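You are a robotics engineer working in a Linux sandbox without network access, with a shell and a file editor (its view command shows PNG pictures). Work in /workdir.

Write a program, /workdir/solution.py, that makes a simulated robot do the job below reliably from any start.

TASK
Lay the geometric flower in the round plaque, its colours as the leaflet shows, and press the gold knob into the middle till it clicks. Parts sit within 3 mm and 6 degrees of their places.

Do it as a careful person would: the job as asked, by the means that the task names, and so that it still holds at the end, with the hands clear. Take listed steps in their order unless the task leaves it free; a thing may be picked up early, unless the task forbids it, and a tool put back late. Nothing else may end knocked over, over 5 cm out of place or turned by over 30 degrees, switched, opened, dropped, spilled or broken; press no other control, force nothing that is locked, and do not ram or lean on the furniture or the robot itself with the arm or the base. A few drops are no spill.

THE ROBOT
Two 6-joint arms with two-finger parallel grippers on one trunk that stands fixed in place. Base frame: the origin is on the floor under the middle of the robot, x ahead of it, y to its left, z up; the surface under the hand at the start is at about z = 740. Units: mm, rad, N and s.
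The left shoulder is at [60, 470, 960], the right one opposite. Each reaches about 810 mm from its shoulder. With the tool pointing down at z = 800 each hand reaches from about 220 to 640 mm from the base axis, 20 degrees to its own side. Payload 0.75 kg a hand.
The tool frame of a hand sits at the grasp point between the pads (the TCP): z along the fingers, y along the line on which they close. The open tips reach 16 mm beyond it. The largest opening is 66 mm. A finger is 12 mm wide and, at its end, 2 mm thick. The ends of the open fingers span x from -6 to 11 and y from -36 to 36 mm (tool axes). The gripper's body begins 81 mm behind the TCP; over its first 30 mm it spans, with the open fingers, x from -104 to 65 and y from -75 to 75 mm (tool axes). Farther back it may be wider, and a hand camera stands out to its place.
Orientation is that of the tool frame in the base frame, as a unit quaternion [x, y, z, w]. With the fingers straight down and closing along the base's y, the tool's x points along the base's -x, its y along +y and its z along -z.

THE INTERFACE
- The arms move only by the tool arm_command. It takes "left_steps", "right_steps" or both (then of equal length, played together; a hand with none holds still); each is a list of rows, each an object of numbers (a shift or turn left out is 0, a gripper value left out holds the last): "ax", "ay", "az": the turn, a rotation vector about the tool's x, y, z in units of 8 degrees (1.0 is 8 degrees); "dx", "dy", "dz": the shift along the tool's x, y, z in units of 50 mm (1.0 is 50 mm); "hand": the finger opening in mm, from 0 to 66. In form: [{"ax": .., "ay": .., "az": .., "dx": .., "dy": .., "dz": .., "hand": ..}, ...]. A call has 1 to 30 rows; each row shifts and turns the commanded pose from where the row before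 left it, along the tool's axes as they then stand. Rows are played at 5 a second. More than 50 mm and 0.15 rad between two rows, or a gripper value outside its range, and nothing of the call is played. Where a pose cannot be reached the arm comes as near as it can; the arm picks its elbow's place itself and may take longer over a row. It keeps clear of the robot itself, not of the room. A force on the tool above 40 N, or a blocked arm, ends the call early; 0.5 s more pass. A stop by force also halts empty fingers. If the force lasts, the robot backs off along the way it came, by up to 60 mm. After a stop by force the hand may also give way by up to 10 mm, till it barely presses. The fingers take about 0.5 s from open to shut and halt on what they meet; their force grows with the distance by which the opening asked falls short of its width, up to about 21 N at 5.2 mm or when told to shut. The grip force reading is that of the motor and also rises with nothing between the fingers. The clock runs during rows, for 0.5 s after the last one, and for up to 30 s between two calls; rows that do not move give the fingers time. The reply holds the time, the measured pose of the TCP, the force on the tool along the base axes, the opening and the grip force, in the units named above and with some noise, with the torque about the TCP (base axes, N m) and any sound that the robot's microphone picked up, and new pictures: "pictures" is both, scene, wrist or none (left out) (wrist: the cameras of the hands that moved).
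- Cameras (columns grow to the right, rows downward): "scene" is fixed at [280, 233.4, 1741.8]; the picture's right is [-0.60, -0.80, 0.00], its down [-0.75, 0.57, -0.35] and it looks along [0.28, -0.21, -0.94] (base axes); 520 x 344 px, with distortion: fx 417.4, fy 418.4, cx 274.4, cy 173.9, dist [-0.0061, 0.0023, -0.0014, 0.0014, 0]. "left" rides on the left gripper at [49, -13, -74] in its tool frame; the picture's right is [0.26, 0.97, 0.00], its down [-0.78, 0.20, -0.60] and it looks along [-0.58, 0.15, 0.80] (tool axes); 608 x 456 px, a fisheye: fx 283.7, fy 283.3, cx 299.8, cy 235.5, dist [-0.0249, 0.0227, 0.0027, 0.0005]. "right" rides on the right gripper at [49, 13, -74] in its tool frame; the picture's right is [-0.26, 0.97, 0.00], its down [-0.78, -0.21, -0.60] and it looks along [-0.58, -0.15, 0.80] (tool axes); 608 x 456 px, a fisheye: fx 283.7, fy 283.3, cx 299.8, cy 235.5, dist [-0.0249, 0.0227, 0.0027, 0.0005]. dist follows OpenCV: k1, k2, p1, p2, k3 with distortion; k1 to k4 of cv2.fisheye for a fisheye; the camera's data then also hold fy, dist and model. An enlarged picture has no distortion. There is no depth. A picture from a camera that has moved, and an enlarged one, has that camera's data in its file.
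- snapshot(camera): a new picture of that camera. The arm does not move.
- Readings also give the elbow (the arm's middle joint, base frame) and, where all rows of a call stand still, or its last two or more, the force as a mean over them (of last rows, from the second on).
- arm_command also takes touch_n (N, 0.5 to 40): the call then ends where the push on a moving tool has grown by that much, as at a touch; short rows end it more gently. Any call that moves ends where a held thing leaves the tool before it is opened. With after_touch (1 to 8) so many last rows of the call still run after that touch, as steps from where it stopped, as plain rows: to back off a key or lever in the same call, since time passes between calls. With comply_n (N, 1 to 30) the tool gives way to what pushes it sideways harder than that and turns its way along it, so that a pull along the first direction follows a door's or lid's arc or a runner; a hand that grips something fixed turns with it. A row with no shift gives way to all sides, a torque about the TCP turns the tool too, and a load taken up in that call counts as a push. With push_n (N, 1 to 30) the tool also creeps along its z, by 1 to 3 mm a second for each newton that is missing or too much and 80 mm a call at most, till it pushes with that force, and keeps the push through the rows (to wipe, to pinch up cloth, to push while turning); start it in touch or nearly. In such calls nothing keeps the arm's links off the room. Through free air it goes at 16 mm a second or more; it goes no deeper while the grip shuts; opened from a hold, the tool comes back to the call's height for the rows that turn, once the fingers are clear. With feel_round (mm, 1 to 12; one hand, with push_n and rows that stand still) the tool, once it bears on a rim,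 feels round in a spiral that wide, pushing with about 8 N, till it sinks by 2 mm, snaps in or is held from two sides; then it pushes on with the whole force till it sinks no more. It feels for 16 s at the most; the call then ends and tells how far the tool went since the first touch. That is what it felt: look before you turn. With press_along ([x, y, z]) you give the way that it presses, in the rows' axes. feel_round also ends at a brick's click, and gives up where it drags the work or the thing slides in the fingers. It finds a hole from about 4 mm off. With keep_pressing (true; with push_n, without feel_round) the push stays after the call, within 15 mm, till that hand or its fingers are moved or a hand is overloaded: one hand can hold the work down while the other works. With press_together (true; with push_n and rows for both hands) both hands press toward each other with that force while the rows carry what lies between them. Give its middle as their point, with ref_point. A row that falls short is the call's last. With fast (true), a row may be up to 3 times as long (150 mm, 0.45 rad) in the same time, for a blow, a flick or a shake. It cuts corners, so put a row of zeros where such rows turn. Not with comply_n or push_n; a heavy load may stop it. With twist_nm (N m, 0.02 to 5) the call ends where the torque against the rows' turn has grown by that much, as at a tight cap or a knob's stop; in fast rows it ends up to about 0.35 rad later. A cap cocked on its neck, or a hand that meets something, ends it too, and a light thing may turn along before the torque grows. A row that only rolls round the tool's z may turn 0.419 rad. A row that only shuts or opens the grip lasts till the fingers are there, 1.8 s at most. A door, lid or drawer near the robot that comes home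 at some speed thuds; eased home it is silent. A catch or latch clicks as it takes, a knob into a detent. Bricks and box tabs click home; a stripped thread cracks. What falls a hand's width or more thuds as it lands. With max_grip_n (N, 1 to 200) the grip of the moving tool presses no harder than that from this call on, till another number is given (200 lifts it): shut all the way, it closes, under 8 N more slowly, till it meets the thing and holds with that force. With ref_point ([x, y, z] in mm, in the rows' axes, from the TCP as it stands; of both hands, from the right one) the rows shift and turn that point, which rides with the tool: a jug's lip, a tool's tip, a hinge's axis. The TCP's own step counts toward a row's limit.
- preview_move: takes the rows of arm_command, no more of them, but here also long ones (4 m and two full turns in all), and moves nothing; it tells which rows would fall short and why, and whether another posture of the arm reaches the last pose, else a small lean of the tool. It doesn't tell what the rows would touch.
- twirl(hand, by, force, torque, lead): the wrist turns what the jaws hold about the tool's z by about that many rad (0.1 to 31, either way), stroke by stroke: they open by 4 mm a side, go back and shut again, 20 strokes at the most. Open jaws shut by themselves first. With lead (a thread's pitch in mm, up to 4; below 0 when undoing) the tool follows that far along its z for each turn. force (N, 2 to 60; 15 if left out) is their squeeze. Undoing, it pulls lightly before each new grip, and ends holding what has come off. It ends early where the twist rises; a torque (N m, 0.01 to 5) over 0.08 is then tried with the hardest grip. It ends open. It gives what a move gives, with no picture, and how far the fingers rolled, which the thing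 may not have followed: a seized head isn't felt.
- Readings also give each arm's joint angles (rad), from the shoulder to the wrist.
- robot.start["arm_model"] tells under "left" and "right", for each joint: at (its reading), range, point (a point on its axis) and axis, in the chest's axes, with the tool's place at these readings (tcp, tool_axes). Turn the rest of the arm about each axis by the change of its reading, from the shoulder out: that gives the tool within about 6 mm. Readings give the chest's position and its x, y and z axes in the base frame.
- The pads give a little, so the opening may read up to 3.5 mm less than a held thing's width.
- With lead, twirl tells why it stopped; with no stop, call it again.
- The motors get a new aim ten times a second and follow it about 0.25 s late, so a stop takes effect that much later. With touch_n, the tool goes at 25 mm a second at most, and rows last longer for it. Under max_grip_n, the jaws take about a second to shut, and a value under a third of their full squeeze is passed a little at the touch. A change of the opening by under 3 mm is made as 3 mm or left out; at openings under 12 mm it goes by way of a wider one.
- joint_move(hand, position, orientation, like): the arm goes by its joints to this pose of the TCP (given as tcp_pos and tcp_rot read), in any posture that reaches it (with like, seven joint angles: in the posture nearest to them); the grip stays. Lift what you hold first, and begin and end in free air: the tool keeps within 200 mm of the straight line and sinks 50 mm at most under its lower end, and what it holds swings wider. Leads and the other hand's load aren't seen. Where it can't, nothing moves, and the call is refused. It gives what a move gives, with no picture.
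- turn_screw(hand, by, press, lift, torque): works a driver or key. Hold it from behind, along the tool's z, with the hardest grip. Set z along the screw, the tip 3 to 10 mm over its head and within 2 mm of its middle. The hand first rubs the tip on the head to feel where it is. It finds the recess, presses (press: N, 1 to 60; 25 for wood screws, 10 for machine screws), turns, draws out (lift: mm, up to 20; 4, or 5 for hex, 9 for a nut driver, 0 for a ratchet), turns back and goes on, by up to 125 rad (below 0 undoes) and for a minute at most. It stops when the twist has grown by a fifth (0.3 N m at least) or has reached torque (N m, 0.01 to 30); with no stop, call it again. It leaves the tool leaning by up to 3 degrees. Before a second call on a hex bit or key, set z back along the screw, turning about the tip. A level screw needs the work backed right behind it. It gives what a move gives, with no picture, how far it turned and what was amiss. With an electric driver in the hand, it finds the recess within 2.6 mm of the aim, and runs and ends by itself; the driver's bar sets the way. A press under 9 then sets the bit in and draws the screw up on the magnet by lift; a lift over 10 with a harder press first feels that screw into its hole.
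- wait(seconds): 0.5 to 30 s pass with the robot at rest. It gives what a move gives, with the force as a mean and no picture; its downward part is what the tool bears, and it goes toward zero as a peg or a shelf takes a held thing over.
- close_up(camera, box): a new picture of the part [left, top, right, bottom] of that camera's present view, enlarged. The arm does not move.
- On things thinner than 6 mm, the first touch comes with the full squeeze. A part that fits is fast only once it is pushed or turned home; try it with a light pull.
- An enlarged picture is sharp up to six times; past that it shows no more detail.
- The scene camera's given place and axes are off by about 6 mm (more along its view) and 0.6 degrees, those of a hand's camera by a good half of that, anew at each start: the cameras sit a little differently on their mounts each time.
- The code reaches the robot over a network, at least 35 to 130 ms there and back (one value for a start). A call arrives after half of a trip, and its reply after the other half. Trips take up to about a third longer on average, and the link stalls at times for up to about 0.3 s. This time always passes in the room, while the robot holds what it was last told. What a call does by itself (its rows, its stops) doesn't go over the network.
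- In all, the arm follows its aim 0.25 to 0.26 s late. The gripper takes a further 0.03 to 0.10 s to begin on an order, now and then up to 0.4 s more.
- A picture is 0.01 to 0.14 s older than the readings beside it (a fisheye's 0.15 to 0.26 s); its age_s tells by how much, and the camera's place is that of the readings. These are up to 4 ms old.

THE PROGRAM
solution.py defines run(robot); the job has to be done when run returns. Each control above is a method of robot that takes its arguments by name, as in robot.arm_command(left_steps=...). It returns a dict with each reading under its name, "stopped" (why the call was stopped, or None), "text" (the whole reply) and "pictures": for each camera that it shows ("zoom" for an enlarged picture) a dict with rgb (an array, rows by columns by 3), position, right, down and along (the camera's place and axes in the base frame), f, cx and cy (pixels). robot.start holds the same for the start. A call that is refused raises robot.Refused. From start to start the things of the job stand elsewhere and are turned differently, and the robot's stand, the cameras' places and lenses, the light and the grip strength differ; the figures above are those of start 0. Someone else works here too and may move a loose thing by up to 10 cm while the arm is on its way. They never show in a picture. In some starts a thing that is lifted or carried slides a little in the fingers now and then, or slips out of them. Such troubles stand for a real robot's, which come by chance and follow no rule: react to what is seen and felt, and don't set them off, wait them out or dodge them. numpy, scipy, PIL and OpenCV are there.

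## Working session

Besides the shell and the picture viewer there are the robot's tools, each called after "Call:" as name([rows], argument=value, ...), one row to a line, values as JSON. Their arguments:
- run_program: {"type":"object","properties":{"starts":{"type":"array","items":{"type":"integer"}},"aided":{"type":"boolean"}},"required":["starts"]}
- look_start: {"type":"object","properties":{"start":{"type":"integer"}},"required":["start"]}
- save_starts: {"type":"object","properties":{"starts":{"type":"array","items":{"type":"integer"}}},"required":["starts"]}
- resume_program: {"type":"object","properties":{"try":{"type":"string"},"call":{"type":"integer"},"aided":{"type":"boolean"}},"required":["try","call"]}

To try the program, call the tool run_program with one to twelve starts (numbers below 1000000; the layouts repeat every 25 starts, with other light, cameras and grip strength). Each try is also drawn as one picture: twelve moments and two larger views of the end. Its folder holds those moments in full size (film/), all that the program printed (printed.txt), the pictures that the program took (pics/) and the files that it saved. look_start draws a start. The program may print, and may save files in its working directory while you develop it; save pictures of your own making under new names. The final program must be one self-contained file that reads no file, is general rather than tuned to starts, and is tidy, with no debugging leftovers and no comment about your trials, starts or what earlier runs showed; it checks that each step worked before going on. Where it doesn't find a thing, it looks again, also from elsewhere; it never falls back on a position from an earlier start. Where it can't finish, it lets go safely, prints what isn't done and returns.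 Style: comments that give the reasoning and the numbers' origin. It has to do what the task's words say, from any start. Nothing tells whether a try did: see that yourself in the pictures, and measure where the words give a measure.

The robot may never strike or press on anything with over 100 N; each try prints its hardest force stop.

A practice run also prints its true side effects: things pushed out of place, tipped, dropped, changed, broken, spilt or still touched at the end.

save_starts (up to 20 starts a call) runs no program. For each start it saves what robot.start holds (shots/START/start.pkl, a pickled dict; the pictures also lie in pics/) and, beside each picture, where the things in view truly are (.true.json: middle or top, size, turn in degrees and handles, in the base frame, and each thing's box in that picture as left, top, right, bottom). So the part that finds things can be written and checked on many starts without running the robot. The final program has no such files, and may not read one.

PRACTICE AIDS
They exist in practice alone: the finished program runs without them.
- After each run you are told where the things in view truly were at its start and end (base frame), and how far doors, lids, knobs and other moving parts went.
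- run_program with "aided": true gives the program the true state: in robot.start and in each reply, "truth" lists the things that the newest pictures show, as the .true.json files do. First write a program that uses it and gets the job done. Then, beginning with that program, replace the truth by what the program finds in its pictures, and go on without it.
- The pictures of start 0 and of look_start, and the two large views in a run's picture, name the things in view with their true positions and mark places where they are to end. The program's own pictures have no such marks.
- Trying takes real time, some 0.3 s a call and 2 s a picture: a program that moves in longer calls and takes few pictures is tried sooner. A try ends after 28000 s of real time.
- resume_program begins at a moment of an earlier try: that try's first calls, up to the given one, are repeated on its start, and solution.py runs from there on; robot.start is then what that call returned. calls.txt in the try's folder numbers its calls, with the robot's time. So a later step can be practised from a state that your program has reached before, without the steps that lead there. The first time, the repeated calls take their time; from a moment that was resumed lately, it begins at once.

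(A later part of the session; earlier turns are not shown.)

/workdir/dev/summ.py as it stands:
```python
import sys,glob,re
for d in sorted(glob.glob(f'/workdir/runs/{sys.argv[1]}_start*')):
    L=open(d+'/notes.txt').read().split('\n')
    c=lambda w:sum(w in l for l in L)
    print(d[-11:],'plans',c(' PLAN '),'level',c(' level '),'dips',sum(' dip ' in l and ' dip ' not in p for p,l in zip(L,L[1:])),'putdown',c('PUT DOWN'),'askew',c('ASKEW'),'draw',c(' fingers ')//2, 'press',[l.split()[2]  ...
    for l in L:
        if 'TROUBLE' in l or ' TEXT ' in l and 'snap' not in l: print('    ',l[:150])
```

```bash
cd /workdir/dev; python3 summ.py 044; for s in 107 106 110 113; do echo == $s; grep -n -A60 'PLAN gold\|PLAN knob\|PLAN.*knob' ../runs/044_start$s/notes.txt | grep -E 'PLAN|dip|ahead|half|level|press|PUT' | cut -c1-170 | head -24; done
```

```text
44_start106 plans 13 level 14 dips 14 putdown 0 askew 0 draw 2 press ['23']
44_start107 plans 15 level 13 dips 14 putdown 1 askew 0 draw 2 press ['13']
     130 TROUBLE a yellow petal is not where it was seen 
44_start110 plans 16 level 13 dips 13 putdown 1 askew 0 draw 3 press ['18']
     352 TROUBLE a green petal did not come between the fingers 
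     422 TROUBLE a green petal did not come between the fingers 
44_start113 plans 13 level 14 dips 14 putdown 0 askew 1 draw 2 press ['8']
     111 TROUBLE a yellow petal did not come between the fingers 
== 107
452:462 PLAN gold knob pocket 12 direct True lengthwise False [0.0, -0.14] cost 0.1 opening 44.1
463-478 dip   [-3.1, 1.0, -0.2] [0.2, 8.5, 0.1] [0.5, -0.1, 0.7]
464-479 dip   [-3.5, 1.0, -3.3] [0.3, 8.8, 0.1] [-3.3, 4.2, 1.8]
465-480 ahead [2.0, 3.7, -2.6] [0.1, 8.3, 0.1] [-3.4, 5.2, 0.6]
466-481 half  [2.7, 3.8, -2.1] [2.7, 3.7, -1.1] [-0.1, 4.0, 0.3] [1.4, -4.4, 1.3]
467-482 half  [2.5, 4.2, -2.1] [2.6, 4.2, -1.1] [0.1, 3.9, 0.1] [2.5, -4.7, 3.5]
474-490 dip   [-1.7, 0.3, -0.6] [-0.1, 8.6, 0.1] [0.3, -0.3, 1.0]
475-491 dip   [-2.9, 1.1, -4.7] [-0.1, 8.6, 0.2] [0.8, -1.6, 4.7]
476-492 ahead [1.7, 2.1, -4.0] [0.1, 8.2, 0.1] [-4.0, 5.9, 1.6]
477-493 half  [1.6, 1.1, -6.7] [1.7, 1.1, -5.7] [0.2, 4.1, -0.1] [2.7, -5.4, -1.5]
478-494 level [1.2, 1.2, -6.4] [0.0, -0.2, 0.1] [4.4, -6.9, -0.8]
484-505 press 8 [-0.2, 1.0, -1.0] [0.3, 0.3, 11.1] 0
486-506 press 13 [-0.3, 1.0, -2.0] [0.8, -1.8, 12.9] 1
== 106
432:445 PLAN gold knob pocket 12 direct True lengthwise False [0.0, -0.28] cost 0.2 opening 44.1
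443-461 dip   [-1.6, -0.0, -1.8] [0.0, 8.5, 0.4] [-0.9, -0.7, 1.3]
444-462 ahead [0.9, 1.1, -5.0] [0.1, 8.5, 0.2] [-4.1, 4.1, 0.9]
445-463 half  [1.5, 0.3, -5.7] [1.6, 0.3, -4.7] [0.2, 4.1, 0.1] [1.7, -5.0, -1.1]
446-464 level [1.7, 0.7, -4.0] [-0.2, -0.0, 0.1] [2.1, -3.8, 2.5]
452-475 press 8 [0.6, 1.3, -1.3] [-4.0, 5.0, 7.9] 0
453-476 press 13 [0.5, 1.5, -1.4] [2.5, -3.9, 4.2] 0
454-477 press 18 [0.3, 1.8, -1.4] [-1.1, 1.7, 5.9] 0
456-478 press 23 [0.4, 2.1, -2.4] [-0.3, -0.5, 16.7] 1
== 110
471:469 PLAN gold knob pocket 12 direct True lengthwise False [0.0, -0.14] cost 0.1 opening 44.0
482-485 dip   [-3.2, 0.7, -1.6] [-0.0, 8.6, -0.0] [-0.2, 0.2, 0.2]
483-486 ahead [1.5, 1.5, -4.1] [0.4, 8.4, 0.0] [-3.2, 6.4, 1.2]
484-487 half  [1.0, 1.0, -6.9] [1.0, 1.1, -5.9] [0.2, 4.2, -0.2] [4.6, -6.3, -1.9]
485-488 level [0.9, 0.8, -5.6] [0.1, -0.3, -0.2] [4.2, -6.2, -0.6]
491-499 press 8 [-1.2, 0.2, 0.5] [-0.9, 2.1, 12.0] 0
492-500 press 13 [-1.3, 0.2, 0.4] [-1.6, 2.3, 15.9] 0
494-501 press 18 [-1.3, 0.5, -0.5] [0.4, -0.2, 20.0] 1
== 113
431:446 PLAN gold knob pocket 12 direct True lengthwise False [0.0, -0.42] cost 0.7 opening 44.1
442-462 dip   [-3.9, 1.2, -2.9] [0.3, 8.9, 0.2] [-0.1, 0.7, 1.6]
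443-463 ahead [1.9, 1.5, -4.6] [-0.0, 8.5, 0.2] [-3.0, 3.3, 1.6]
444-464 half  [1.9, 0.8, -4.7] [1.9, 0.8, -3.7] [-0.0, 4.0, -0.0] [3.6, -5.3, -2.7]
445-465 level [2.1, 1.2, -3.3] [-0.1, -0.2, 0.3] [2.7, -5.6, 1.7]
452-473 dip   [-3.0, 1.0, -3.5] [0.2, 8.9, 0.4] [-2.0, 2.4, 0.8]
453-474 ahead [1.6, 1.7, -3.9] [-0.1, 8.6, 0.2] [-3.4, 3.0, 1.7]
454-475 half  [2.2, 1.0, -5.3] [2.3, 0.9, -4.3] [0.1, 4.1, 0.2] [3.2, -6.1, -1.8]
455-476 level [2.1, 0.8, -3.8] [-0.1, -0.2, 0.3] [3.3, -4.4, -0.1]
462-487 press 8 [0.1, 0.5, 0.3] [0.2, -1.5, 8.4] 1
```

View /workdir/runs/044_start110/film.png

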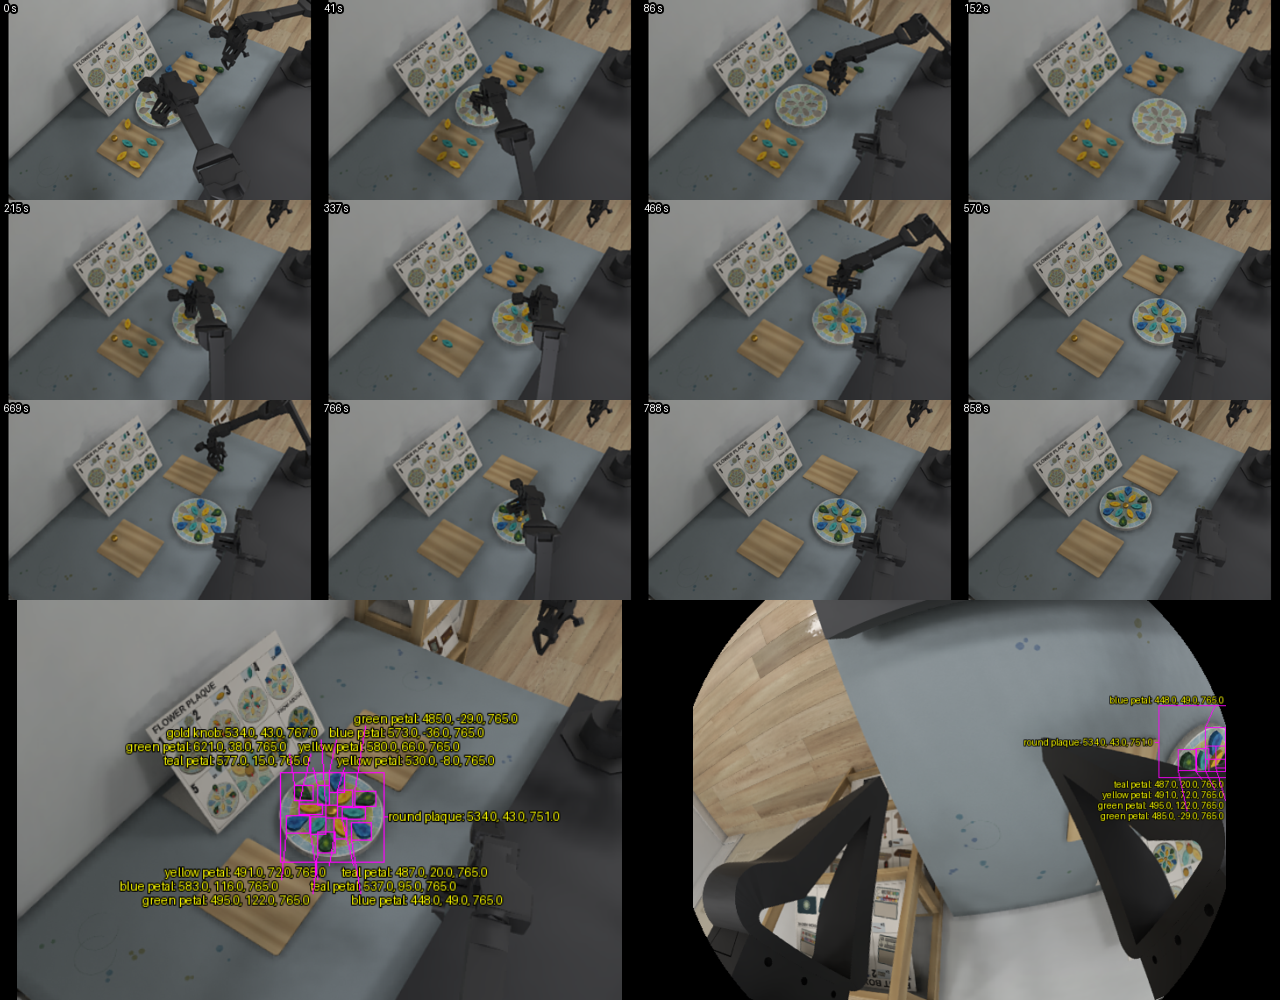

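Call:
run_program(starts=[47,48,49,50,51,53,54,55,59,60,65,69])

```text
start 47: the program ran to its end; ended at 890 s after 567 calls; force stops 0; side effects: none; picture: runs/045_start47/film.png
truly, at the start (base frame, mm): round plaque middle [574.0, 52.0, 751.0], turned 90.0 degrees; yellow petal middle [474.0, 371.0, 754.0], turned 10.0 degrees; teal petal middle [478.0, 307.0, 754.0], turned -2.0 degrees; yellow petal middle [650.0, 402.0, 754.0], turned 57.0 degrees; teal petal middle [482.0, 244.0, 754.0], turned 6.0 degrees; yellow petal middle [537.0, 347.0, 754.0], turned -75.0 degrees; teal petal middle [640.0, 332.0, 754.0], turned 154.0 degrees; blue petal middle [506.0, -128.0, 754.0], turned 86.0 degrees; green petal middle [503.0, -215.0, 754.0], turned 175.0 degrees; blue petal middle [630.0, -134.0, 754.0], turned 15.0 degrees; green petal middle [490.0, -327.0, 752.0], turned 143.0 degrees; blue petal middle [564.0, -288.0, 754.0], turned -80.0 degrees; green petal middle [640.0, -276.0, 754.0], turned -18.0 degrees; gold knob middle [636.0, 252.0, 756.0], turned -156.0 degrees; wide petal board middle [548.0, -215.0, 743.0], turned -90.0 degrees; slim petal board middle [548.0, 312.0, 743.0], turned -87.0 degrees
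truly, at the end (base frame, mm): round plaque middle [565.0, 48.0, 751.0], turned 87.0 degrees; yellow petal middle [561.0, -3.0, 765.0], turned -93.0 degrees; teal petal middle [607.0, 20.0, 765.0], turned -34.0 degrees; yellow petal middle [520.0, 77.0, 765.0], turned -34.0 degrees; teal petal middle [518.0, 25.0, 765.0], turned -152.0 degrees; yellow petal middle [610.0, 72.0, 765.0], turned -152.0 degrees; teal petal middle [567.0, 100.0, 765.0], turned 87.0 degrees; blue petal middle [477.0, 53.0, 765.0], turned 177.0 degrees; green petal middle [524.0, 126.0, 765.0], turned 117.0 degrees; blue petal middle [612.0, 121.0, 765.0], turned 57.0 degrees; green petal middle [651.0, 44.0, 765.0], turned -3.0 degrees; blue petal middle [604.0, -29.0, 765.0], turned -63.0 degrees; green petal middle [517.0, -25.0, 765.0], turned -123.0 degrees; gold knob middle [565.0, 48.0, 767.0], turned 164.0 degrees; slim petal board middle [548.0, 312.0, 743.0], turned -87.0 degrees
The flower is laid and the knob has clicked.
calls 567 t 888.8

start 48: the program ran to its end; ended at 862 s after 559 calls; force stops 0; side effects: none; picture: runs/045_start48/film.png
truly, at the start (base frame, mm): round plaque middle [558.0, 45.0, 751.0], turned -90.0 degrees; yellow petal middle [381.0, 402.0, 748.0], turned 166.0 degrees; teal petal middle [478.0, 305.0, 754.0], turned -5.0 degrees; yellow petal middle [621.0, 359.0, 754.0], turned -7.0 degrees; teal petal middle [478.0, 241.0, 754.0], turned 3.0 degrees; yellow petal middle [511.0, 411.0, 753.0], turned 161.0 degrees; teal petal middle [578.0, 300.0, 754.0], turned 177.0 degrees; blue petal middle [498.0, -126.0, 754.0], turned 155.0 degrees; green petal middle [499.0, -213.0, 754.0], turned 177.0 degrees;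 blue petal middle [631.0, -157.0, 754.0], turned 0.0 degrees; green petal middle [502.0, -277.0, 754.0], turned 5.0 degrees; blue petal middle [674.0, -307.0, 752.0], turned 136.0 degrees; green petal middle [615.0, -218.0, 754.0], turned 173.0 degrees; gold knob middle [563.0, 198.0, 755.0], turned -171.0 degrees; slim petal board middle [548.0, 305.0, 743.0], turned -90.0 degrees; wide petal board middle [544.0, -211.0, 743.0], turned -88.0 degrees
truly, at the end (base frame, mm): round plaque middle [548.0, 43.0, 751.0], turned -92.0 degrees; yellow petal middle [546.0, -9.0, 765.0], turned 88.0 degrees; teal petal middle [591.0, 16.0, 765.0], turned -33.0 degrees; yellow petal middle [503.0, 71.0, 765.0], turned -33.0 degrees; teal petal middle [502.0, 19.0, 764.0], turned -151.0 degrees; yellow petal middle [593.0, 68.0, 765.0], turned 29.0 degrees; teal petal middle [549.0, 95.0, 765.0], turned 88.0 degrees; blue petal middle [589.0, -34.0, 765.0], turned -62.0 degrees; green petal middle [501.0, -31.0, 765.0], turned -122.0 degrees; blue petal middle [594.0, 117.0, 765.0], turned 58.0 degrees; green petal middle [635.0, 41.0, 765.0], turned -2.0 degrees; blue petal middle [460.0, 46.0, 765.0], turned 178.0 degrees; green petal middle [506.0, 121.0, 765.0], turned 118.0 degrees; gold knob middle [548.0, 43.0, 767.0], turned 161.0 degrees; slim petal board middle [547.0, 305.0, 743.0], turned -90.0 degrees
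The flower is laid and the knob has clicked.
calls 559 t 860.5

start 49: the program ran to its end; ended at 921 s after 616 calls; force stops 0; side effects: none; picture: runs/045_start49/film.png
truly, at the start (base frame, mm): round plaque middle [521.0, 0.0, 751.0], turned -88.0 degrees; yellow petal middle [472.0, 329.0, 754.0], turned 141.0 degrees; teal petal middle [478.0, 255.0, 754.0], turned -5.0 degrees; yellow petal middle [575.0, 344.0, 754.0], turned 87.0 degrees; teal petal middle [478.0, 191.0, 754.0], turned 3.0 degrees; yellow petal middle [657.0, 205.0, 754.0], turned 158.0 degrees; teal petal middle [564.0, 255.0, 754.0], turned 4.0 degrees; blue petal middle [567.0, -343.0, 754.0], turned -95.0 degrees; green petal middle [640.0, -201.0, 754.0], turned -98.0 degrees; blue petal middle [460.0, -211.0, 754.0], turned 84.0 degrees; green petal middle [490.0, -278.0, 754.0], turned -14.0 degrees; blue petal middle [654.0, -342.0, 753.0], turned -67.0 degrees; green petal middle [574.0, -261.0, 754.0], turned 2.0 degrees; gold knob middle [670.0, 255.0, 755.0], turned 94.0 degrees; wide petal board middle [533.0, -260.0, 743.0], turned -92.0 degrees; slim petal board middle [548.0, 255.0, 743.0], turned -90.0 degrees
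truly, at the end (base frame, mm): round plaque middle [515.0, 2.0, 751.0], turned -88.0 degrees; yellow petal middle [516.0, -50.0, 765.0], turned -88.0 degrees; teal petal middle [560.0, -23.0, 765.0], turned 152.0 degrees; yellow petal middle [558.0, 29.0, 765.0], turned 33.0 degrees; teal petal middle [470.0, -26.0, 764.0], turned -147.0 degrees; yellow petal middle [468.0, 27.0, 765.0], turned 152.0 degrees; teal petal middle [513.0, 54.0, 765.0], turned -89.0 degrees; blue petal middle [560.0, -73.0, 765.0], turned -58.0 degrees; green petal middle [472.0, -76.0, 765.0], turned -118.0 degrees; blue petal middle [556.0, 78.0, 765.0], turned 62.0 degrees; green petal middle [601.0, 4.0, 765.0], turned 2.0 degrees; blue petal middle [426.0, -1.0, 765.0], turned -178.0 degrees; green petal middle [468.0, 76.0, 765.0], turned 122.0 degrees; gold knob middle [515.0, 2.0, 767.0], turned 34.0 degrees; wide petal board middle [533.0, -260.0, 743.0], turned -92.0 degrees
The flower is laid and the knob has clicked.
calls 616 t 919.5

start 50: the program ran to its end; ended at 835 s after 547 calls; force stops 0; side effects: none; picture: runs/045_start50/film.png
truly, at the start (base frame, mm): round plaque middle [558.0, -5.0, 751.0], turned -90.0 degrees; yellow petal middle [479.0, 334.0, 754.0], turned 2.0 degrees; teal petal middle [474.0, 270.0, 754.0], turned -10.0 degrees; yellow petal middle [625.0, 314.0, 754.0], turned -158.0 degrees; teal petal middle [468.0, 206.0, 754.0], turned -2.0 degrees; yellow petal middle [653.0, 242.0, 754.0], turned 95.0 degrees; teal petal middle [641.0, 158.0, 754.0], turned -172.0 degrees; blue petal middle [475.0, -181.0, 754.0], turned -151.0 degrees; green petal middle [520.0, -277.0, 754.0], turned -88.0 degrees;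 blue petal middle [589.0, -201.0, 754.0], turned -8.0 degrees; green petal middle [493.0, -360.0, 754.0], turned -129.0 degrees; blue petal middle [621.0, -378.0, 752.0], turned 101.0 degrees; green petal middle [663.0, -243.0, 754.0], turned -127.0 degrees; gold knob middle [579.0, 258.0, 756.0], turned 131.0 degrees; wide petal board middle [548.0, -265.0, 743.0], turned -90.0 degrees; slim petal board middle [543.0, 264.0, 743.0], turned -95.0 degrees
truly, at the end (base frame, mm): round plaque middle [546.0, -5.0, 751.0], turned -90.0 degrees; yellow petal middle [545.0, -57.0, 765.0], turned -90.0 degrees; teal petal middle [590.0, -31.0, 765.0], turned 148.0 degrees; yellow petal middle [590.0, 21.0, 765.0], turned -149.0 degrees; teal petal middle [501.0, -30.0, 765.0], turned -150.0 degrees; yellow petal middle [500.0, 21.0, 765.0], turned -31.0 degrees; teal petal middle [545.0, 47.0, 765.0], turned 90.0 degrees; blue petal middle [589.0, -81.0, 765.0], turned -60.0 degrees; green petal middle [502.0, 71.0, 765.0], turned 120.0 degrees; blue petal middle [459.0, -4.0, 765.0], turned 180.0 degrees; green petal middle [633.0, -5.0, 765.0], turned 0.0 degrees; blue petal middle [589.0, 71.0, 765.0], turned 60.0 degrees; green petal middle [501.0, -81.0, 765.0], turned -120.0 degrees; gold knob middle [546.0, -5.0, 767.0], turned 98.0 degrees; slim petal board middle [544.0, 264.0, 743.0], turned -95.0 degrees; wide petal board middle [549.0, -265.0, 743.0], turned -90.0 degrees
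The flower is laid and the knob has clicked.
calls 547 t 833.3

start 51: the program ran to its end; ended at 920 s after 593 calls; force stops 0; side effects: none; picture: runs/045_start51/film.png
truly, at the start (base frame, mm): round plaque middle [508.0, -46.0, 751.0], turned -89.0 degrees; yellow petal middle [475.0, 295.0, 754.0], turned -152.0 degrees; teal petal middle [478.0, 205.0, 754.0], turned -5.0 degrees; yellow petal middle [638.0, 180.0, 754.0], turned -151.0 degrees; teal petal middle [478.0, 141.0, 754.0], turned 3.0 degrees; yellow petal middle [549.0, 199.0, 754.0], turned -42.0 degrees; teal petal middle [563.0, 284.0, 754.0], turned 147.0 degrees; blue petal middle [469.0, -250.0, 754.0], turned 26.0 degrees; green petal middle [441.0, -377.0, 753.0], turned 85.0 degrees; blue petal middle [594.0, -240.0, 754.0], turned -5.0 degrees; green petal middle [541.0, -398.0, 754.0], turned 44.0 degrees; blue petal middle [587.0, -307.0, 754.0], turned -108.0 degrees; green petal middle [674.0, -338.0, 754.0], turned -133.0 degrees; gold knob middle [639.0, 257.0, 756.0], turned -69.0 degrees; wide petal board middle [557.0, -306.0, 743.0], turned -87.0 degrees; slim petal board middle [548.0, 205.0, 743.0], turned -90.0 degrees
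truly, at the end (base frame, mm): round plaque middle [499.0, -45.0, 751.0], turned -89.0 degrees; yellow petal middle [499.0, -96.0, 765.0], turned 91.0 degrees; teal petal middle [543.0, -70.0, 765.0], turned 151.0 degrees; yellow petal middle [453.0, -20.0, 765.0], turned 150.0 degrees; teal petal middle [453.0, -72.0, 765.0], turned -148.0 degrees; yellow petal middle [542.0, -18.0, 765.0], turned 32.0 degrees; teal petal middle [497.0, 7.0, 765.0], turned 91.0 degrees; blue petal middle [541.0, 32.0, 765.0], turned 61.0 degrees; green petal middle [455.0, -122.0, 765.0], turned -119.0 degrees; blue petal middle [410.0, -46.0, 765.0], turned -179.0 degrees; green petal middle [585.0, -43.0, 765.0], turned 1.0 degrees; blue petal middle [543.0, -119.0, 764.0], turned -59.0 degrees; green petal middle [453.0, 30.0, 765.0], turned 121.0 degrees; gold knob middle [499.0, -45.0, 767.0], turned -101.0 degrees; wide petal board middle [557.0, -306.0, 743.0], turned -87.0 degrees
The flower is laid and the knob has clicked.
calls 593 t 919.1

start 53: the program ran to its end; ended at 867 s after 557 calls; force stops 0; side effects: none; picture: runs/045_start53/film.png
truly, at the start (base frame, mm): round plaque middle [558.0, -5.0, 751.0], turned -90.0 degrees; yellow petal middle [463.0, 347.0, 754.0], turned -38.0 degrees; teal petal middle [478.0, 255.0, 754.0], turned -5.0 degrees; yellow petal middle [533.0, 342.0, 754.0], turned 108.0 degrees; teal petal middle [488.0, 165.0, 754.0], turned 14.0 degrees; yellow petal middle [583.0, 173.0, 754.0], turned -89.0 degrees; teal petal middle [586.0, 295.0, 754.0], turned -105.0 degrees; blue petal middle [669.0, -324.0, 753.0], turned 149.0 degrees; green petal middle [433.0, -377.0, 752.0], turned 98.0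 degrees; blue petal middle [621.0, -190.0, 754.0], turned -159.0 degrees; green petal middle [496.0, -265.0, 754.0], turned 18.0 degrees; blue petal middle [582.0, -379.0, 752.0], turned 68.0 degrees; green petal middle [494.0, -172.0, 754.0], turned 22.0 degrees; gold knob middle [644.0, 362.0, 755.0], turned -53.0 degrees; wide petal board middle [548.0, -265.0, 743.0], turned -90.0 degrees; slim petal board middle [548.0, 255.0, 743.0], turned -90.0 degrees
truly, at the end (base frame, mm): round plaque middle [461.0, 1.0, 751.0], turned -91.0 degrees; yellow petal middle [459.0, -51.0, 765.0], turned 88.0 degrees; teal petal middle [505.0, -26.0, 765.0], turned 148.0 degrees; yellow petal middle [505.0, 26.0, 765.0], turned 30.0 degrees; teal petal middle [415.0, -24.0, 765.0], turned -151.0 degrees; yellow petal middle [415.0, 28.0, 765.0], turned 149.0 degrees; teal petal middle [461.0, 53.0, 765.0], turned 88.0 degrees; blue petal middle [373.0, 3.0, 765.0], turned 178.0 degrees; green petal middle [548.0, -1.0, 765.0], turned -1.0 degrees; blue petal middle [503.0, -76.0, 765.0], turned -61.0 degrees; green petal middle [418.0, 77.0, 765.0], turned 119.0 degrees; blue petal middle [506.0, 76.0, 765.0], turned 59.0 degrees; green petal middle [415.0, -75.0, 765.0], turned -122.0 degrees; gold knob middle [461.0, 1.0, 767.0], turned -87.0 degrees; wide petal board middle [548.0, -265.0, 743.0], turned -90.0 degrees
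Looking again: the plaque is not where it was seen
Looking again: a blue petal is not where it was seen
The flower is laid and the knob has clicked.
calls 557 t 865.6

start 54: the program ran to its end; ended at 811 s after 521 calls; force stops 0; side effects: none; picture: runs/045_start54/film.png
truly, at the start (base frame, mm): round plaque middle [488.0, -53.0, 751.0], turned 1.0 degrees; yellow petal middle [478.0, 269.0, 754.0], turned 7.0 degrees; teal petal middle [478.0, 205.0, 754.0], turned -5.0 degrees; yellow petal middle [587.0, 310.0, 754.0], turned -110.0 degrees; teal petal middle [478.0, 141.0, 754.0], turned 3.0 degrees; yellow petal middle [569.0, 117.0, 754.0], turned -3.0 degrees; teal petal middle [551.0, 209.0, 754.0], turned -63.0 degrees; blue petal middle [503.0, -251.0, 754.0], turned 7.0 degrees; green petal middle [503.0, -315.0, 754.0], turned 175.0 degrees; blue petal middle [638.0, -247.0, 754.0], turned 44.0 degrees; green petal middle [670.0, -411.0, 753.0], turned 92.0 degrees; blue petal middle [581.0, -418.0, 754.0], turned -126.0 degrees; green petal middle [458.0, -404.0, 754.0], turned -71.0 degrees; gold knob middle [640.0, 108.0, 756.0], turned 145.0 degrees; slim petal board middle [548.0, 205.0, 743.0], turned -90.0 degrees; wide petal board middle [548.0, -315.0, 743.0], turned -90.0 degrees
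truly, at the end (base frame, mm): round plaque middle [477.0, -48.0, 751.0], turned 2.0 degrees; yellow petal middle [452.0, -93.0, 765.0], turned -119.0 degrees; teal petal middle [504.0, -92.0, 765.0], turned -60.0 degrees; yellow petal middle [528.0, -46.0, 765.0], turned -177.0 degrees; teal petal middle [424.0, -50.0, 765.0], turned 2.0 degrees; yellow petal middle [449.0, -4.0, 765.0], turned 121.0 degrees; teal petal middle [501.0, -2.0, 764.0], turned 62.0 degrees; blue petal middle [551.0, -3.0, 765.0], turned 32.0 degrees; green petal middle [554.0, -89.0, 765.0], turned -28.0 degrees; blue petal middle [480.0, -135.0, 765.0], turned -88.0 degrees; green petal middle [402.0, -94.0, 765.0], turned -148.0 degrees; blue petal middle [399.0, -6.0, 765.0], turned 152.0 degrees; green petal middle [474.0, 40.0, 765.0], turned 92.0 degrees; gold knob middle [477.0, -48.0, 767.0], turned 130.0 degrees; wide petal board middle [548.0, -315.0, 743.0], turned -90.0 degrees
The flower is laid and the knob has clicked.
calls 521 t 809.5

start 55: the program ran to its end; ended at 855 s after 545 calls; force stops 0; side effects: none; picture: runs/045_start55/film.png
truly, at the start (base frame, mm): round plaque middle [558.0, -55.0, 751.0], turned -90.0 degrees; yellow petal middle [485.0, 189.0, 754.0], turned -106.0 degrees; teal petal middle [375.0, 299.0, 748.0], turned 86.0 degrees; yellow petal middle [658.0, 313.0, 752.0], turned -176.0 degrees; teal petal middle [486.0, 132.0, 754.0], turned 6.0 degrees; yellow petal middle [656.0, 113.0, 754.0], turned -154.0 degrees; teal petal middle [556.0, 310.0, 752.0], turned 3.0 degrees; blue petal middle [478.0, -231.0, 754.0], turned -62.0 degrees; green petal middle [479.0, -321.0, 754.0], turned -174.0 degrees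; blue petal middle [556.0, -233.0, 754.0], turned 0.0 degrees; green petal middle [461.0, -409.0, 754.0], turned -84.0 degrees; blue petal middle [655.0, -388.0, 754.0], turned 34.0 degrees; green petal middle [589.0, -315.0, 754.0], turned 4.0 degrees; gold knob middle [628.0, 240.0, 756.0], turned 52.0 degrees; slim petal board middle [552.0, 200.0, 743.0], turned -87.0 degrees; wide petal board middle [548.0, -315.0, 743.0], turned -90.0 degrees
truly, at the end (base frame, mm): round plaque middle [546.0, -53.0, 751.0], turned -87.0 degrees; yellow petal middle [548.0, -105.0, 765.0], turned 93.0 degrees; teal petal middle [592.0, -76.0, 765.0], turned -27.0 degrees; yellow petal middle [589.0, -25.0, 765.0], turned -146.0 degrees; teal petal middle [543.0, -1.0, 765.0], turned -87.0 degrees; yellow petal middle [499.0, -29.0, 765.0], turned 153.0 degrees; teal petal middle [502.0, -81.0, 765.0], turned -147.0 degrees; blue petal middle [586.0, 25.0, 765.0], turned 63.0 degrees; green petal middle [498.0, 21.0, 765.0], turned 123.0 degrees; blue petal middle [593.0, -126.0, 765.0], turned -57.0 degrees; green petal middle [633.0, -49.0, 764.0], turned 3.0 degrees; blue petal middle [458.0, -57.0, 765.0], turned -177.0 degrees; green petal middle [505.0, -131.0, 765.0], turned -117.0 degrees; gold knob middle [546.0, -53.0, 767.0], turned 156.0 degrees
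Looking again: a gold knob does not lie in its pocket
The flower is laid and the knob has clicked.
calls 545 t 853.7

start 59: the program ran to its end; ended at 1209 s after 789 calls; force stops 0; side effects: none; picture: runs/045_start59/film.png
truly, at the start (base frame, mm): round plaque middle [558.0, 45.0, 751.0], turned -90.0 degrees; yellow petal middle [472.0, 364.0, 754.0], turned 10.0 degrees; teal petal middle [476.0, 300.0, 754.0], turned -2.0 degrees; yellow petal middle [563.0, 247.0, 754.0], turned 121.0 degrees; teal petal middle [479.0, 236.0, 754.0], turned 6.0 degrees; yellow petal middle [634.0, 303.0, 754.0], turned 126.0 degrees; teal petal middle [553.0, 353.0, 754.0], turned 93.0 degrees; blue petal middle [659.0, -330.0, 752.0], turned 105.0 degrees; green petal middle [530.0, -250.0, 754.0], turned -168.0 degrees; blue petal middle [594.0, -175.0, 754.0], turned 134.0 degrees; green petal middle [509.0, -128.0, 754.0], turned -55.0 degrees; blue petal middle [420.0, -315.0, 752.0], turned 4.0 degrees; green petal middle [628.0, -250.0, 754.0], turned 162.0 degrees; gold knob middle [627.0, 416.0, 754.0], turned 67.0 degrees; wide petal board middle [548.0, -215.0, 743.0], turned -90.0 degrees; slim petal board middle [546.0, 304.0, 743.0], turned -87.0 degrees
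truly, at the end (base frame, mm): round plaque middle [531.0, 42.0, 751.0], turned -92.0 degrees; yellow petal middle [528.0, -10.0, 765.0], turned -92.0 degrees; teal petal middle [574.0, 14.0, 765.0], turned -34.0 degrees; yellow petal middle [576.0, 66.0, 765.0], turned 28.0 degrees; teal petal middle [484.0, 18.0, 765.0], turned -152.0 degrees; yellow petal middle [486.0, 70.0, 765.0], turned -34.0 degrees; teal petal middle [532.0, 94.0, 765.0], turned -92.0 degrees; blue petal middle [577.0, 115.0, 765.0], turned 58.0 degrees; green petal middle [617.0, 38.0, 765.0], turned -2.0 degrees; blue petal middle [444.0, 46.0, 765.0], turned 178.0 degrees; green petal middle [489.0, 120.0, 765.0], turned 118.0 degrees; blue petal middle [571.0, -36.0, 765.0], turned -62.0 degrees; green petal middle [483.0, -32.0, 765.0], turned -122.0 degrees; gold knob middle [627.0, 416.0, 754.0], turned 67.0 degrees; slim petal board middle [546.0, 304.0, 743.0], turned -87.0 degrees
   STOPPED 344 stopped in row 3 (right hand): the held thing left the tool; the comma
Looking again: stopped in row 3 (right hand): the held thing left the tool; the commanded pose is now the measured one
Looking again: a green petal is not where it was seen
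Looking again: a green petal is not where it was seen
Looking again: a green petal is not where it was seen
Looking again: a green petal is not where it was seen
Looking again: a green petal is not where it was seen
Looking again: a green petal is not where it was seen
Looking again: a green petal is not where it was seen
Looking again: a green petal is not where it was seen
Looking again: a green petal is not where it was seen
Looking again: a green petal is not where it was seen
Looking again: a green petal is not where it was seen
Giving up: a green petal is not where it was seen
Not laid: green petal, gold knob
The knob has not clicked.
calls 789 t 1207.8

start 60: the program ran to its end; ended at 865 s after 536 calls; force stops 0; side effects: none; picture: runs/045_start60/film.png
truly, at the start (base frame, mm): round plaque middle [558.0, 45.0, 751.0], turned -93.0 degrees; yellow petal middle [477.0, 364.0, 754.0], turned 9.0 degrees; teal petal middle [478.0, 300.0, 754.0], turned -3.0 degrees; yellow petal middle [546.0, 363.0, 754.0], turned -100.0 degrees; teal petal middle [480.0, 236.0, 754.0], turned 5.0 degrees; yellow petal middle [626.0, 223.0, 754.0], turned 122.0 degrees; teal petal middle [564.0, 302.0, 754.0], turned 6.0 degrees; blue petal middle [503.0, -151.0, 754.0], turned 7.0 degrees; green petal middle [514.0, -284.0, 754.0], turned 175.0 degrees; blue petal middle [657.0, -173.0, 754.0], turned 111.0 degrees; green petal middle [436.0, -320.0, 753.0], turned -168.0 degrees; blue petal middle [629.0, -328.0, 752.0], turned 163.0 degrees; green petal middle [490.0, -207.0, 754.0], turned 170.0 degrees; gold knob middle [629.0, 314.0, 756.0], turned 175.0 degrees; slim petal board middle [548.0, 301.0, 743.0], turned -88.0 degrees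; wide petal board middle [548.0, -215.0, 743.0], turned -90.0 degrees
truly, at the end (base frame, mm): round plaque middle [535.0, 42.0, 751.0], turned -95.0 degrees; yellow petal middle [530.0, -10.0, 765.0], turned -95.0 degrees; teal petal middle [577.0, 12.0, 765.0], turned -36.0 degrees; yellow petal middle [582.0, 63.0, 765.0], turned -155.0 degrees; teal petal middle [487.0, 19.0, 765.0], turned 25.0 degrees; yellow petal middle [492.0, 71.0, 765.0], turned -35.0 degrees; teal petal middle [539.0, 93.0, 765.0], turned -95.0 degrees; blue petal middle [448.0, 49.0, 765.0], turned 176.0 degrees; green petal middle [622.0, 34.0, 765.0], turned -5.0 degrees; blue petal middle [585.0, 113.0, 765.0], turned 55.0 degrees; green petal middle [497.0, 121.0, 765.0], turned 115.0 degrees; blue petal middle [572.0, -38.0, 765.0], turned -65.0 degrees; green petal middle [485.0, -30.0, 765.0], turned -125.0 degrees; gold knob middle [535.0, 42.0, 767.0], turned 140.0 degrees; slim petal board middle [549.0, 301.0, 743.0], turned -88.0 degrees
The flower is laid and the knob has clicked.
calls 536 t 863.1

start 65: the program ran to its end; ended at 836 s after 554 calls; force stops 0; side effects: none; picture: runs/045_start65/film.png
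truly, at the start (base frame, mm): round plaque middle [540.0, 0.0, 751.0], turned 175.0 degrees; yellow petal middle [478.0, 319.0, 754.0], turned 7.0 degrees; teal petal middle [478.0, 255.0, 754.0], turned -5.0 degrees; yellow petal middle [579.0, 303.0, 754.0], turned -41.0 degrees; teal petal middle [478.0, 191.0, 754.0], turned 3.0 degrees; yellow petal middle [564.0, 191.0, 754.0], turned -2.0 degrees; teal petal middle [639.0, 320.0, 754.0], turned 80.0 degrees; blue petal middle [512.0, -197.0, 754.0], turned 120.0 degrees; green petal middle [497.0, -267.0, 754.0], turned 175.0 degrees; blue petal middle [587.0, -371.0, 754.0], turned -141.0 degrees; green petal middle [461.0, -361.0, 754.0], turned -150.0 degrees; blue petal middle [660.0, -221.0, 754.0], turned -11.0 degrees; green petal middle [583.0, -268.0, 754.0], turned 4.0 degrees; gold knob middle [632.0, 201.0, 756.0], turned 34.0 degrees; slim petal board middle [548.0, 255.0, 743.0], turned -90.0 degrees; wide petal board middle [542.0, -267.0, 743.0], turned -90.0 degrees
truly, at the end (base frame, mm): round plaque middle [528.0, -1.0, 751.0], turned 175.0 degrees; yellow petal middle [549.0, -48.0, 765.0], turned -66.0 degrees; teal petal middle [579.0, -6.0, 765.0], turned -6.0 degrees; yellow petal middle [558.0, 41.0, 765.0], turned 55.0 degrees; teal petal middle [498.0, -43.0, 765.0], turned -126.0 degrees; yellow petal middle [476.0, 3.0, 765.0], turned 174.0 degrees; teal petal middle [506.0, 46.0, 765.0], turned -66.0 degrees; blue petal middle [599.0, -51.0, 765.0], turned -35.0 degrees; green petal middle [457.0, 49.0, 765.0], turned 145.0 degrees; blue petal middle [536.0, 86.0, 765.0], turned 85.0 degrees; green petal middle [607.0, 35.0, 765.0], turned 25.0 degrees; blue petal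 middle [449.0, -37.0, 765.0], turned -155.0 degrees; green petal middle [519.0, -88.0, 765.0], turned -96.0 degrees; gold knob middle [528.0, -1.0, 767.0], turned -12.0 degrees; wide petal board middle [542.0, -267.0, 743.0], turned -90.0 degrees
The flower is laid and the knob has clicked.
calls 554 t 835.4

start 69: the program ran to its end; ended at 839 s after 543 calls; force stops 0; side effects: none; picture: runs/045_start69/film.png
truly, at the start (base frame, mm): round plaque middle [558.0, -5.0, 751.0], turned -90.0 degrees; yellow petal middle [473.0, 321.0, 754.0], turned 77.0 degrees; teal petal middle [478.0, 242.0, 754.0], turned 3.0 degrees; yellow petal middle [593.0, 325.0, 754.0], turned -35.0 degrees; teal petal middle [487.0, 179.0, 754.0], turned 11.0 degrees; yellow petal middle [551.0, 251.0, 754.0], turned -140.0 degrees; teal petal middle [648.0, 250.0, 754.0], turned -61.0 degrees; blue petal middle [485.0, -178.0, 754.0], turned 129.0 degrees; green petal middle [472.0, -279.0, 754.0], turned -126.0 degrees; blue petal middle [670.0, -256.0, 752.0], turned 104.0 degrees; green petal middle [473.0, -368.0, 754.0], turned 68.0 degrees; blue petal middle [589.0, -329.0, 754.0], turned 180.0 degrees; green petal middle [595.0, -225.0, 754.0], turned -51.0 degrees; gold knob middle [615.0, 150.0, 754.0], turned 20.0 degrees; wide petal board middle [546.0, -266.0, 743.0], turned -88.0 degrees; slim petal board middle [548.0, 252.0, 743.0], turned -82.0 degrees
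truly, at the end (base frame, mm): round plaque middle [548.0, -6.0, 751.0], turned -89.0 degrees; yellow petal middle [548.0, -58.0, 765.0], turned -89.0 degrees; teal petal middle [592.0, -31.0, 765.0], turned -29.0 degrees; yellow petal middle [501.0, 19.0, 765.0], turned 151.0 degrees; teal petal middle [502.0, -33.0, 765.0], turned -148.0 degrees; yellow petal middle [591.0, 21.0, 765.0], turned -148.0 degrees; teal petal middle [546.0, 47.0, 764.0], turned 90.0 degrees; blue petal middle [589.0, 71.0, 765.0], turned 61.0 degrees; green petal middle [501.0, 69.0, 765.0], turned 121.0 degrees; blue petal middle [460.0, -8.0, 765.0], turned -179.0 degrees; green petal middle [634.0, -4.0, 765.0], turned 1.0 degrees; blue petal middle [593.0, -81.0, 765.0], turned -59.0 degrees; green petal middle [505.0, -83.0, 765.0], turned -119.0 degrees; gold knob middle [548.0, -6.0, 767.0], turned 32.0 degrees; slim petal board middle [548.0, 252.0, 743.0], turned -82.0 degrees
The flower is laid and the knob has clicked.
calls 543 t 838.0
```

```bash
cd /workdir/dev; python3 summ.py 045 | grep -v 'green petal is not'; awk '$1>=315 && $1<=420' ../runs/045_start59/notes.txt | cut -c1-190 | head -90
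```

```text
045_start47 plans 13 level 15 dips 15 putdown 0 askew 0 draw 3 press ['18']
045_start48 plans 15 level 13 dips 14 putdown 2 askew 0 draw 2 press ['18']
045_start49 plans 14 level 18 dips 20 putdown 1 askew 0 draw 2 press ['8']
045_start50 plans 13 level 14 dips 15 putdown 0 askew 0 draw 2 press ['28']
045_start51 plans 15 level 16 dips 16 putdown 2 askew 0 draw 2 press ['28']
045_start53 plans 14 level 13 dips 13 putdown 0 askew 0 draw 2 press ['8']
     32 TROUBLE the plaque is not where it was seen 
     292 TROUBLE a blue petal is not where it was seen 
045_start54 plans 14 level 13 dips 13 putdown 1 askew 0 draw 2 press ['13']
045_start55 plans 14 level 14 dips 14 putdown 0 askew 0 draw 2 press ['28']
     443 TROUBLE a gold knob does not lie in its pocket 
045_start59 plans 23 level 11 dips 12 putdown 0 askew 0 draw 2 press []
     344 TROUBLE stopped in row 3 (right hand): the held thing left the tool; the commanded pose is now the measured one 
045_start60 plans 14 level 13 dips 13 putdown 1 askew 0 draw 2 press ['23']
045_start65 plans 13 level 14 dips 17 putdown 0 askew 0 draw 2 press ['8']
045_start69 plans 14 level 13 dips 14 putdown 1 askew 0 draw 2 press ['13']
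315    fits ([-0.1, 0.0, 0.1], [0.0, 0.5, -0.1], 0.97) 0.97
315 held [4.8, -0.5, 26.4] [-0.8, -0.5, -0.2] [-0.1, 0.1, 0.3] 0.97
316 plaque 0 172 [0.0, 0.4, 0.2] [0.2, -0.1, 0.1]
316 hover [6.2, 0.4, 22.3] [-0.9, -6.2, 0.8]
318    fits ([-0.1, 0.0, 0.1], [0.0, 0.3, -0.0], 0.95) 0.94
318 held [4.9, -0.5, 26.3] [-0.1, 0.0, 0.1] [-0.0, 0.0, 0.0] 0.94
319 plaque 0 170 [0.3, -0.2, -0.2] [0.2, -0.1, 0.0]
319 hover [6.1, -2.4, 7.4] [-0.2, -5.9, -0.4]
320 hover [5.1, -2.4, 6.2] [-0.2, -6.4, 0.0]
321 hover [4.4, 0.1, 4.3] [0.4, -6.5, -0.2]
322 dip   [1.8, -0.6, -6.4] [0.0, -5.9, -0.0] [-2.7, -3.2, 3.3]
323 ahead [-0.2, -0.5, -5.0] [-0.2, -6.4, -0.1] [6.2, 9.6, -1.9]
324 half  [0.2, -0.6, -6.3] [0.1, -0.6, -4.1] [-0.1, -3.6, -0.1] [-1.2, -1.8, 3.0]
325 level [0.3, -0.7, -6.9] [-0.2, -0.5, 0.1] [-1.6, -2.5, 5.6]
330 plaque 0 302 [0.2, 0.0, 0.4] [0.1, 0.1, -0.1]
330 askew False
330 seated blue petal [-0.2, 0.2, -0.2] 0.3 0.92 aside 0.4
330 DRAW [360.2, 13.9, 762.0] 29.2 goal [361.6, 15.0, 762.0] 30.2
332    fits ([-0.0, 0.1, -0.0], [0.6, -0.0, -0.2], 0.98) 0.96
332 find green petal [524.6, -250.5, 744.1] [0.0, 0.0, -167.1] 0.96
332 PLAN green petal pocket 11 direct True lengthwise False [3.14, -0.35] cost 0.7 opening 51.9
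335    fits ([0.2, 0.0, 0.2], [0.1, -1.0, -0.1], 1.0) 1.0
335 find green petal [525.4, -249.9, 745.4] [0.0, -0.0, -167.5] 1.0
337 pick err [-1.3, -0.4, -3.1]
338 pick err [1.5, -0.6, -0.0]
339 width 35.0
342    fits ([0.6, -0.0, 0.5], [0.1, -2.9, -0.3], 0.95) 0.97
342 held [-2.7, -0.4, 28.7] [0.4, 0.4, -3.3] [-0.2, -0.1, 0.7] 0.97
343 plaque 0 234 [-0.6, 0.8, 0.3] [0.2, 0.1, 0.0]
343 hover [6.9, -0.5, 22.8] [-0.8, -6.9, 0.7]
344 STOPPED stopped in row 3 (right hand): the held thing left the tool; the commanded pose is now the measured one
344 TROUBLE stopped in row 3 (right hand): the held thing left the tool; the commanded pose is now the measured one 
349 scene plaque 612 [361.1, 12.7, 763.6] [-0.2, 0.0, 29.3]
353 seated yellow petal [0.1, -0.2, -0.4] -1.4 0.98 aside 0.3
353 seated teal petal [-3.6, 0.5, 11.4] -0.3 0.98 aside 0.2
353 seated yellow petal [0.3, 0.2, -0.4] -0.1 1.0 aside 0.4
353 seated teal petal [-0.0, 0.6, 1.1] -0.7 0.93 aside 0.4
353 seated yellow petal [4.8, -0.9, 21.3] -0.4 0.97 aside 0.2
353 seated teal petal [-0.3, -0.8, 2.6] -0.6 0.98 aside 0.4
353 seated blue petal [-1.3, -0.2, 2.0] -0.5 0.99 aside 0.6
353 seated blue petal [0.6, -1.3, -6.8] 0.1 1.0 aside 0.6
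353 seated blue petal [1.3, -2.3, 11.7] -0.0 0.95 aside 0.1
353 UNSEEN []
353 DRAW [361.1, 13.1, 762.0] 29.3 goal [361.6, 15.0, 762.0] 30.2
356    fits ([-0.8, 0.3, 0.4], [3.0, 6.1, -1.1], 0.73) 0.72
356 find green petal [457.7, 9.3, 752.3] [-0.0, 0.0, 0.8] 0.72
356    fits ([-0.8, 0.3, 0.4], [3.1, 6.2, -1.1], 0.75) 0.73
356 find green petal [457.7, 9.3, 752.3] [-0.0, 0.0, 0.8] 0.73
356    fits ([-0.8, 0.3, 0.4], [3.0, 6.1, -1.1], 0.73) 0.72
356 find green petal [457.7, 9.3, 752.3] [-0.0, 0.0, 0.8] 0.72
356    fits ([-0.8, 0.3, 0.4], [3.1, 6.2, -1.1], 0.75) 0.73
356 find green petal [457.7, 9.3, 752.3] [-0.0, 0.0, 0.8] 0.73
356 PLAN green petal pocket 11 direct True lengthwise False [0.0, -0.28] cost 0.3 opening 51.9
359    fits ([-0.2, 1.3, 0.7], [7.3, 4.8, 4.2], 0.63) 0.5
359 find green petal [458.4, 12.3, 753.8] [7.3, 4.8, -0.3] 0.63
359    fits ([-0.2, 1.3, 0.7], [7.5, 4.7, 4.3], 0.62) 0.49
359 find green petal [458.4, 12.3, 753.8] [7.4, 4.8, -0.3] 0.62
359    fits ([-0.2, 1.3, 0.7], [7.4, 4.8, 4.3], 0.62) 0.48
359 find green petal [458.4, 12.3, 753.8] [7.4, 4.8, -0.3] 0.62
359    fits ([-0.2, 1.3, 0.7], [7.4, 4.8, 4.3], 0.62) 0.49
359 find green petal [458.4, 12.3, 753.8] [7.4, 4.8, -0.3] 0.62
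359 TROUBLE a green petal is not where it was seen 
365 scene plaque 605 [361.1, 12.7, 763.4] [-0.1, -0.0, 29.3]
369 seated yellow petal [0.1, -0.2, -0.2] -1.4 0.98 aside 0.3
369 seated teal petal [-4.2, 0.6, 13.5] -0.3 0.99 aside 0.2
369 seated yellow petal [0.6, -0.4, -2.5] -0.4 1.0 aside 0.4
369 seated teal petal [0.0, 0.7, 1.5] -0.6 0.9 aside 0.4
369 seated yellow petal [4.7, -0.9, 21.0] -0.5 0.95 aside 0.2
369 seated teal petal [-0.3, -0.7, 2.3] -0.5 0.98 aside 0.4
369 seated blue petal [-1.1, -0.2, 1.4] -0.5 0.98 aside 0.6
369 seated blue petal [0.6, -1.3, -6.9] 0.0 1.0 aside 0.7
369 seated blue petal [1.3, -2.2, 11.7] 0.0 0.94 aside 0.1
369 UNSEEN []
369 DRAW [361.2, 13.1, 762.0] 29.3 goal [361.6, 15.0, 762.0] 30.2
372    fits ([-0.0, 0.0, 0.2], [0.7, -0.1, -0.1], 0.98) 0.97
372 find green petal [515.5, -132.8, 744.2] [0.0, 0.0, -54.7] 0.97
372 PLAN green petal pocket 7 direct True lengthwise False [0.0, -0.35] cost 0.9 opening 51.9
375    fits ([-0.0, -0.1, 0.0], [-0.9, 1.3, -0.4], 0.87) 0.83
375 find green petal [515.1, -132.7, 744.5] [-0.0, 0.0, -54.3] 0.83
375    fits ([-0.0, -0.1, 0.0], [-0.9, 1.3, -0.4], 0.87) 0.83
375 find green petal [515.1, -132.7, 744.5] [-0.0, 0.0, -54.3] 0.83
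375    fits ([-0.0, -0.1, 0.0], [-0.9, 1.3, -0.4], 0.87) 0.83
375 find green petal [515.1, -132.7, 744.5] [-0.0, 0.0, -54.3] 0.83
375    fits ([-0.0, -0.1, 0.0], [-0.9, 1.3, -0.4], 0.87) 0.83
375 find green petal [515.1, -132.7, 744.5] [-0.0, 0.0, -54.3] 0.83
377 pick err [-0.9, 0.3, -0.5]
378 width 35.0
382    fits ([-0.4, 0.1, 0.3], [0.1, 1.5, -0.2], 0.92) 0.87
382 held [2.6, -0.6, 24.2] [-0.4, -0.6, 0.5] [-0.1, 0.1, 0.2] 0.87
383 plaque 0 166 [-0.6, 0.8, 0.2] [0.2, -0.0, 0.1]
```

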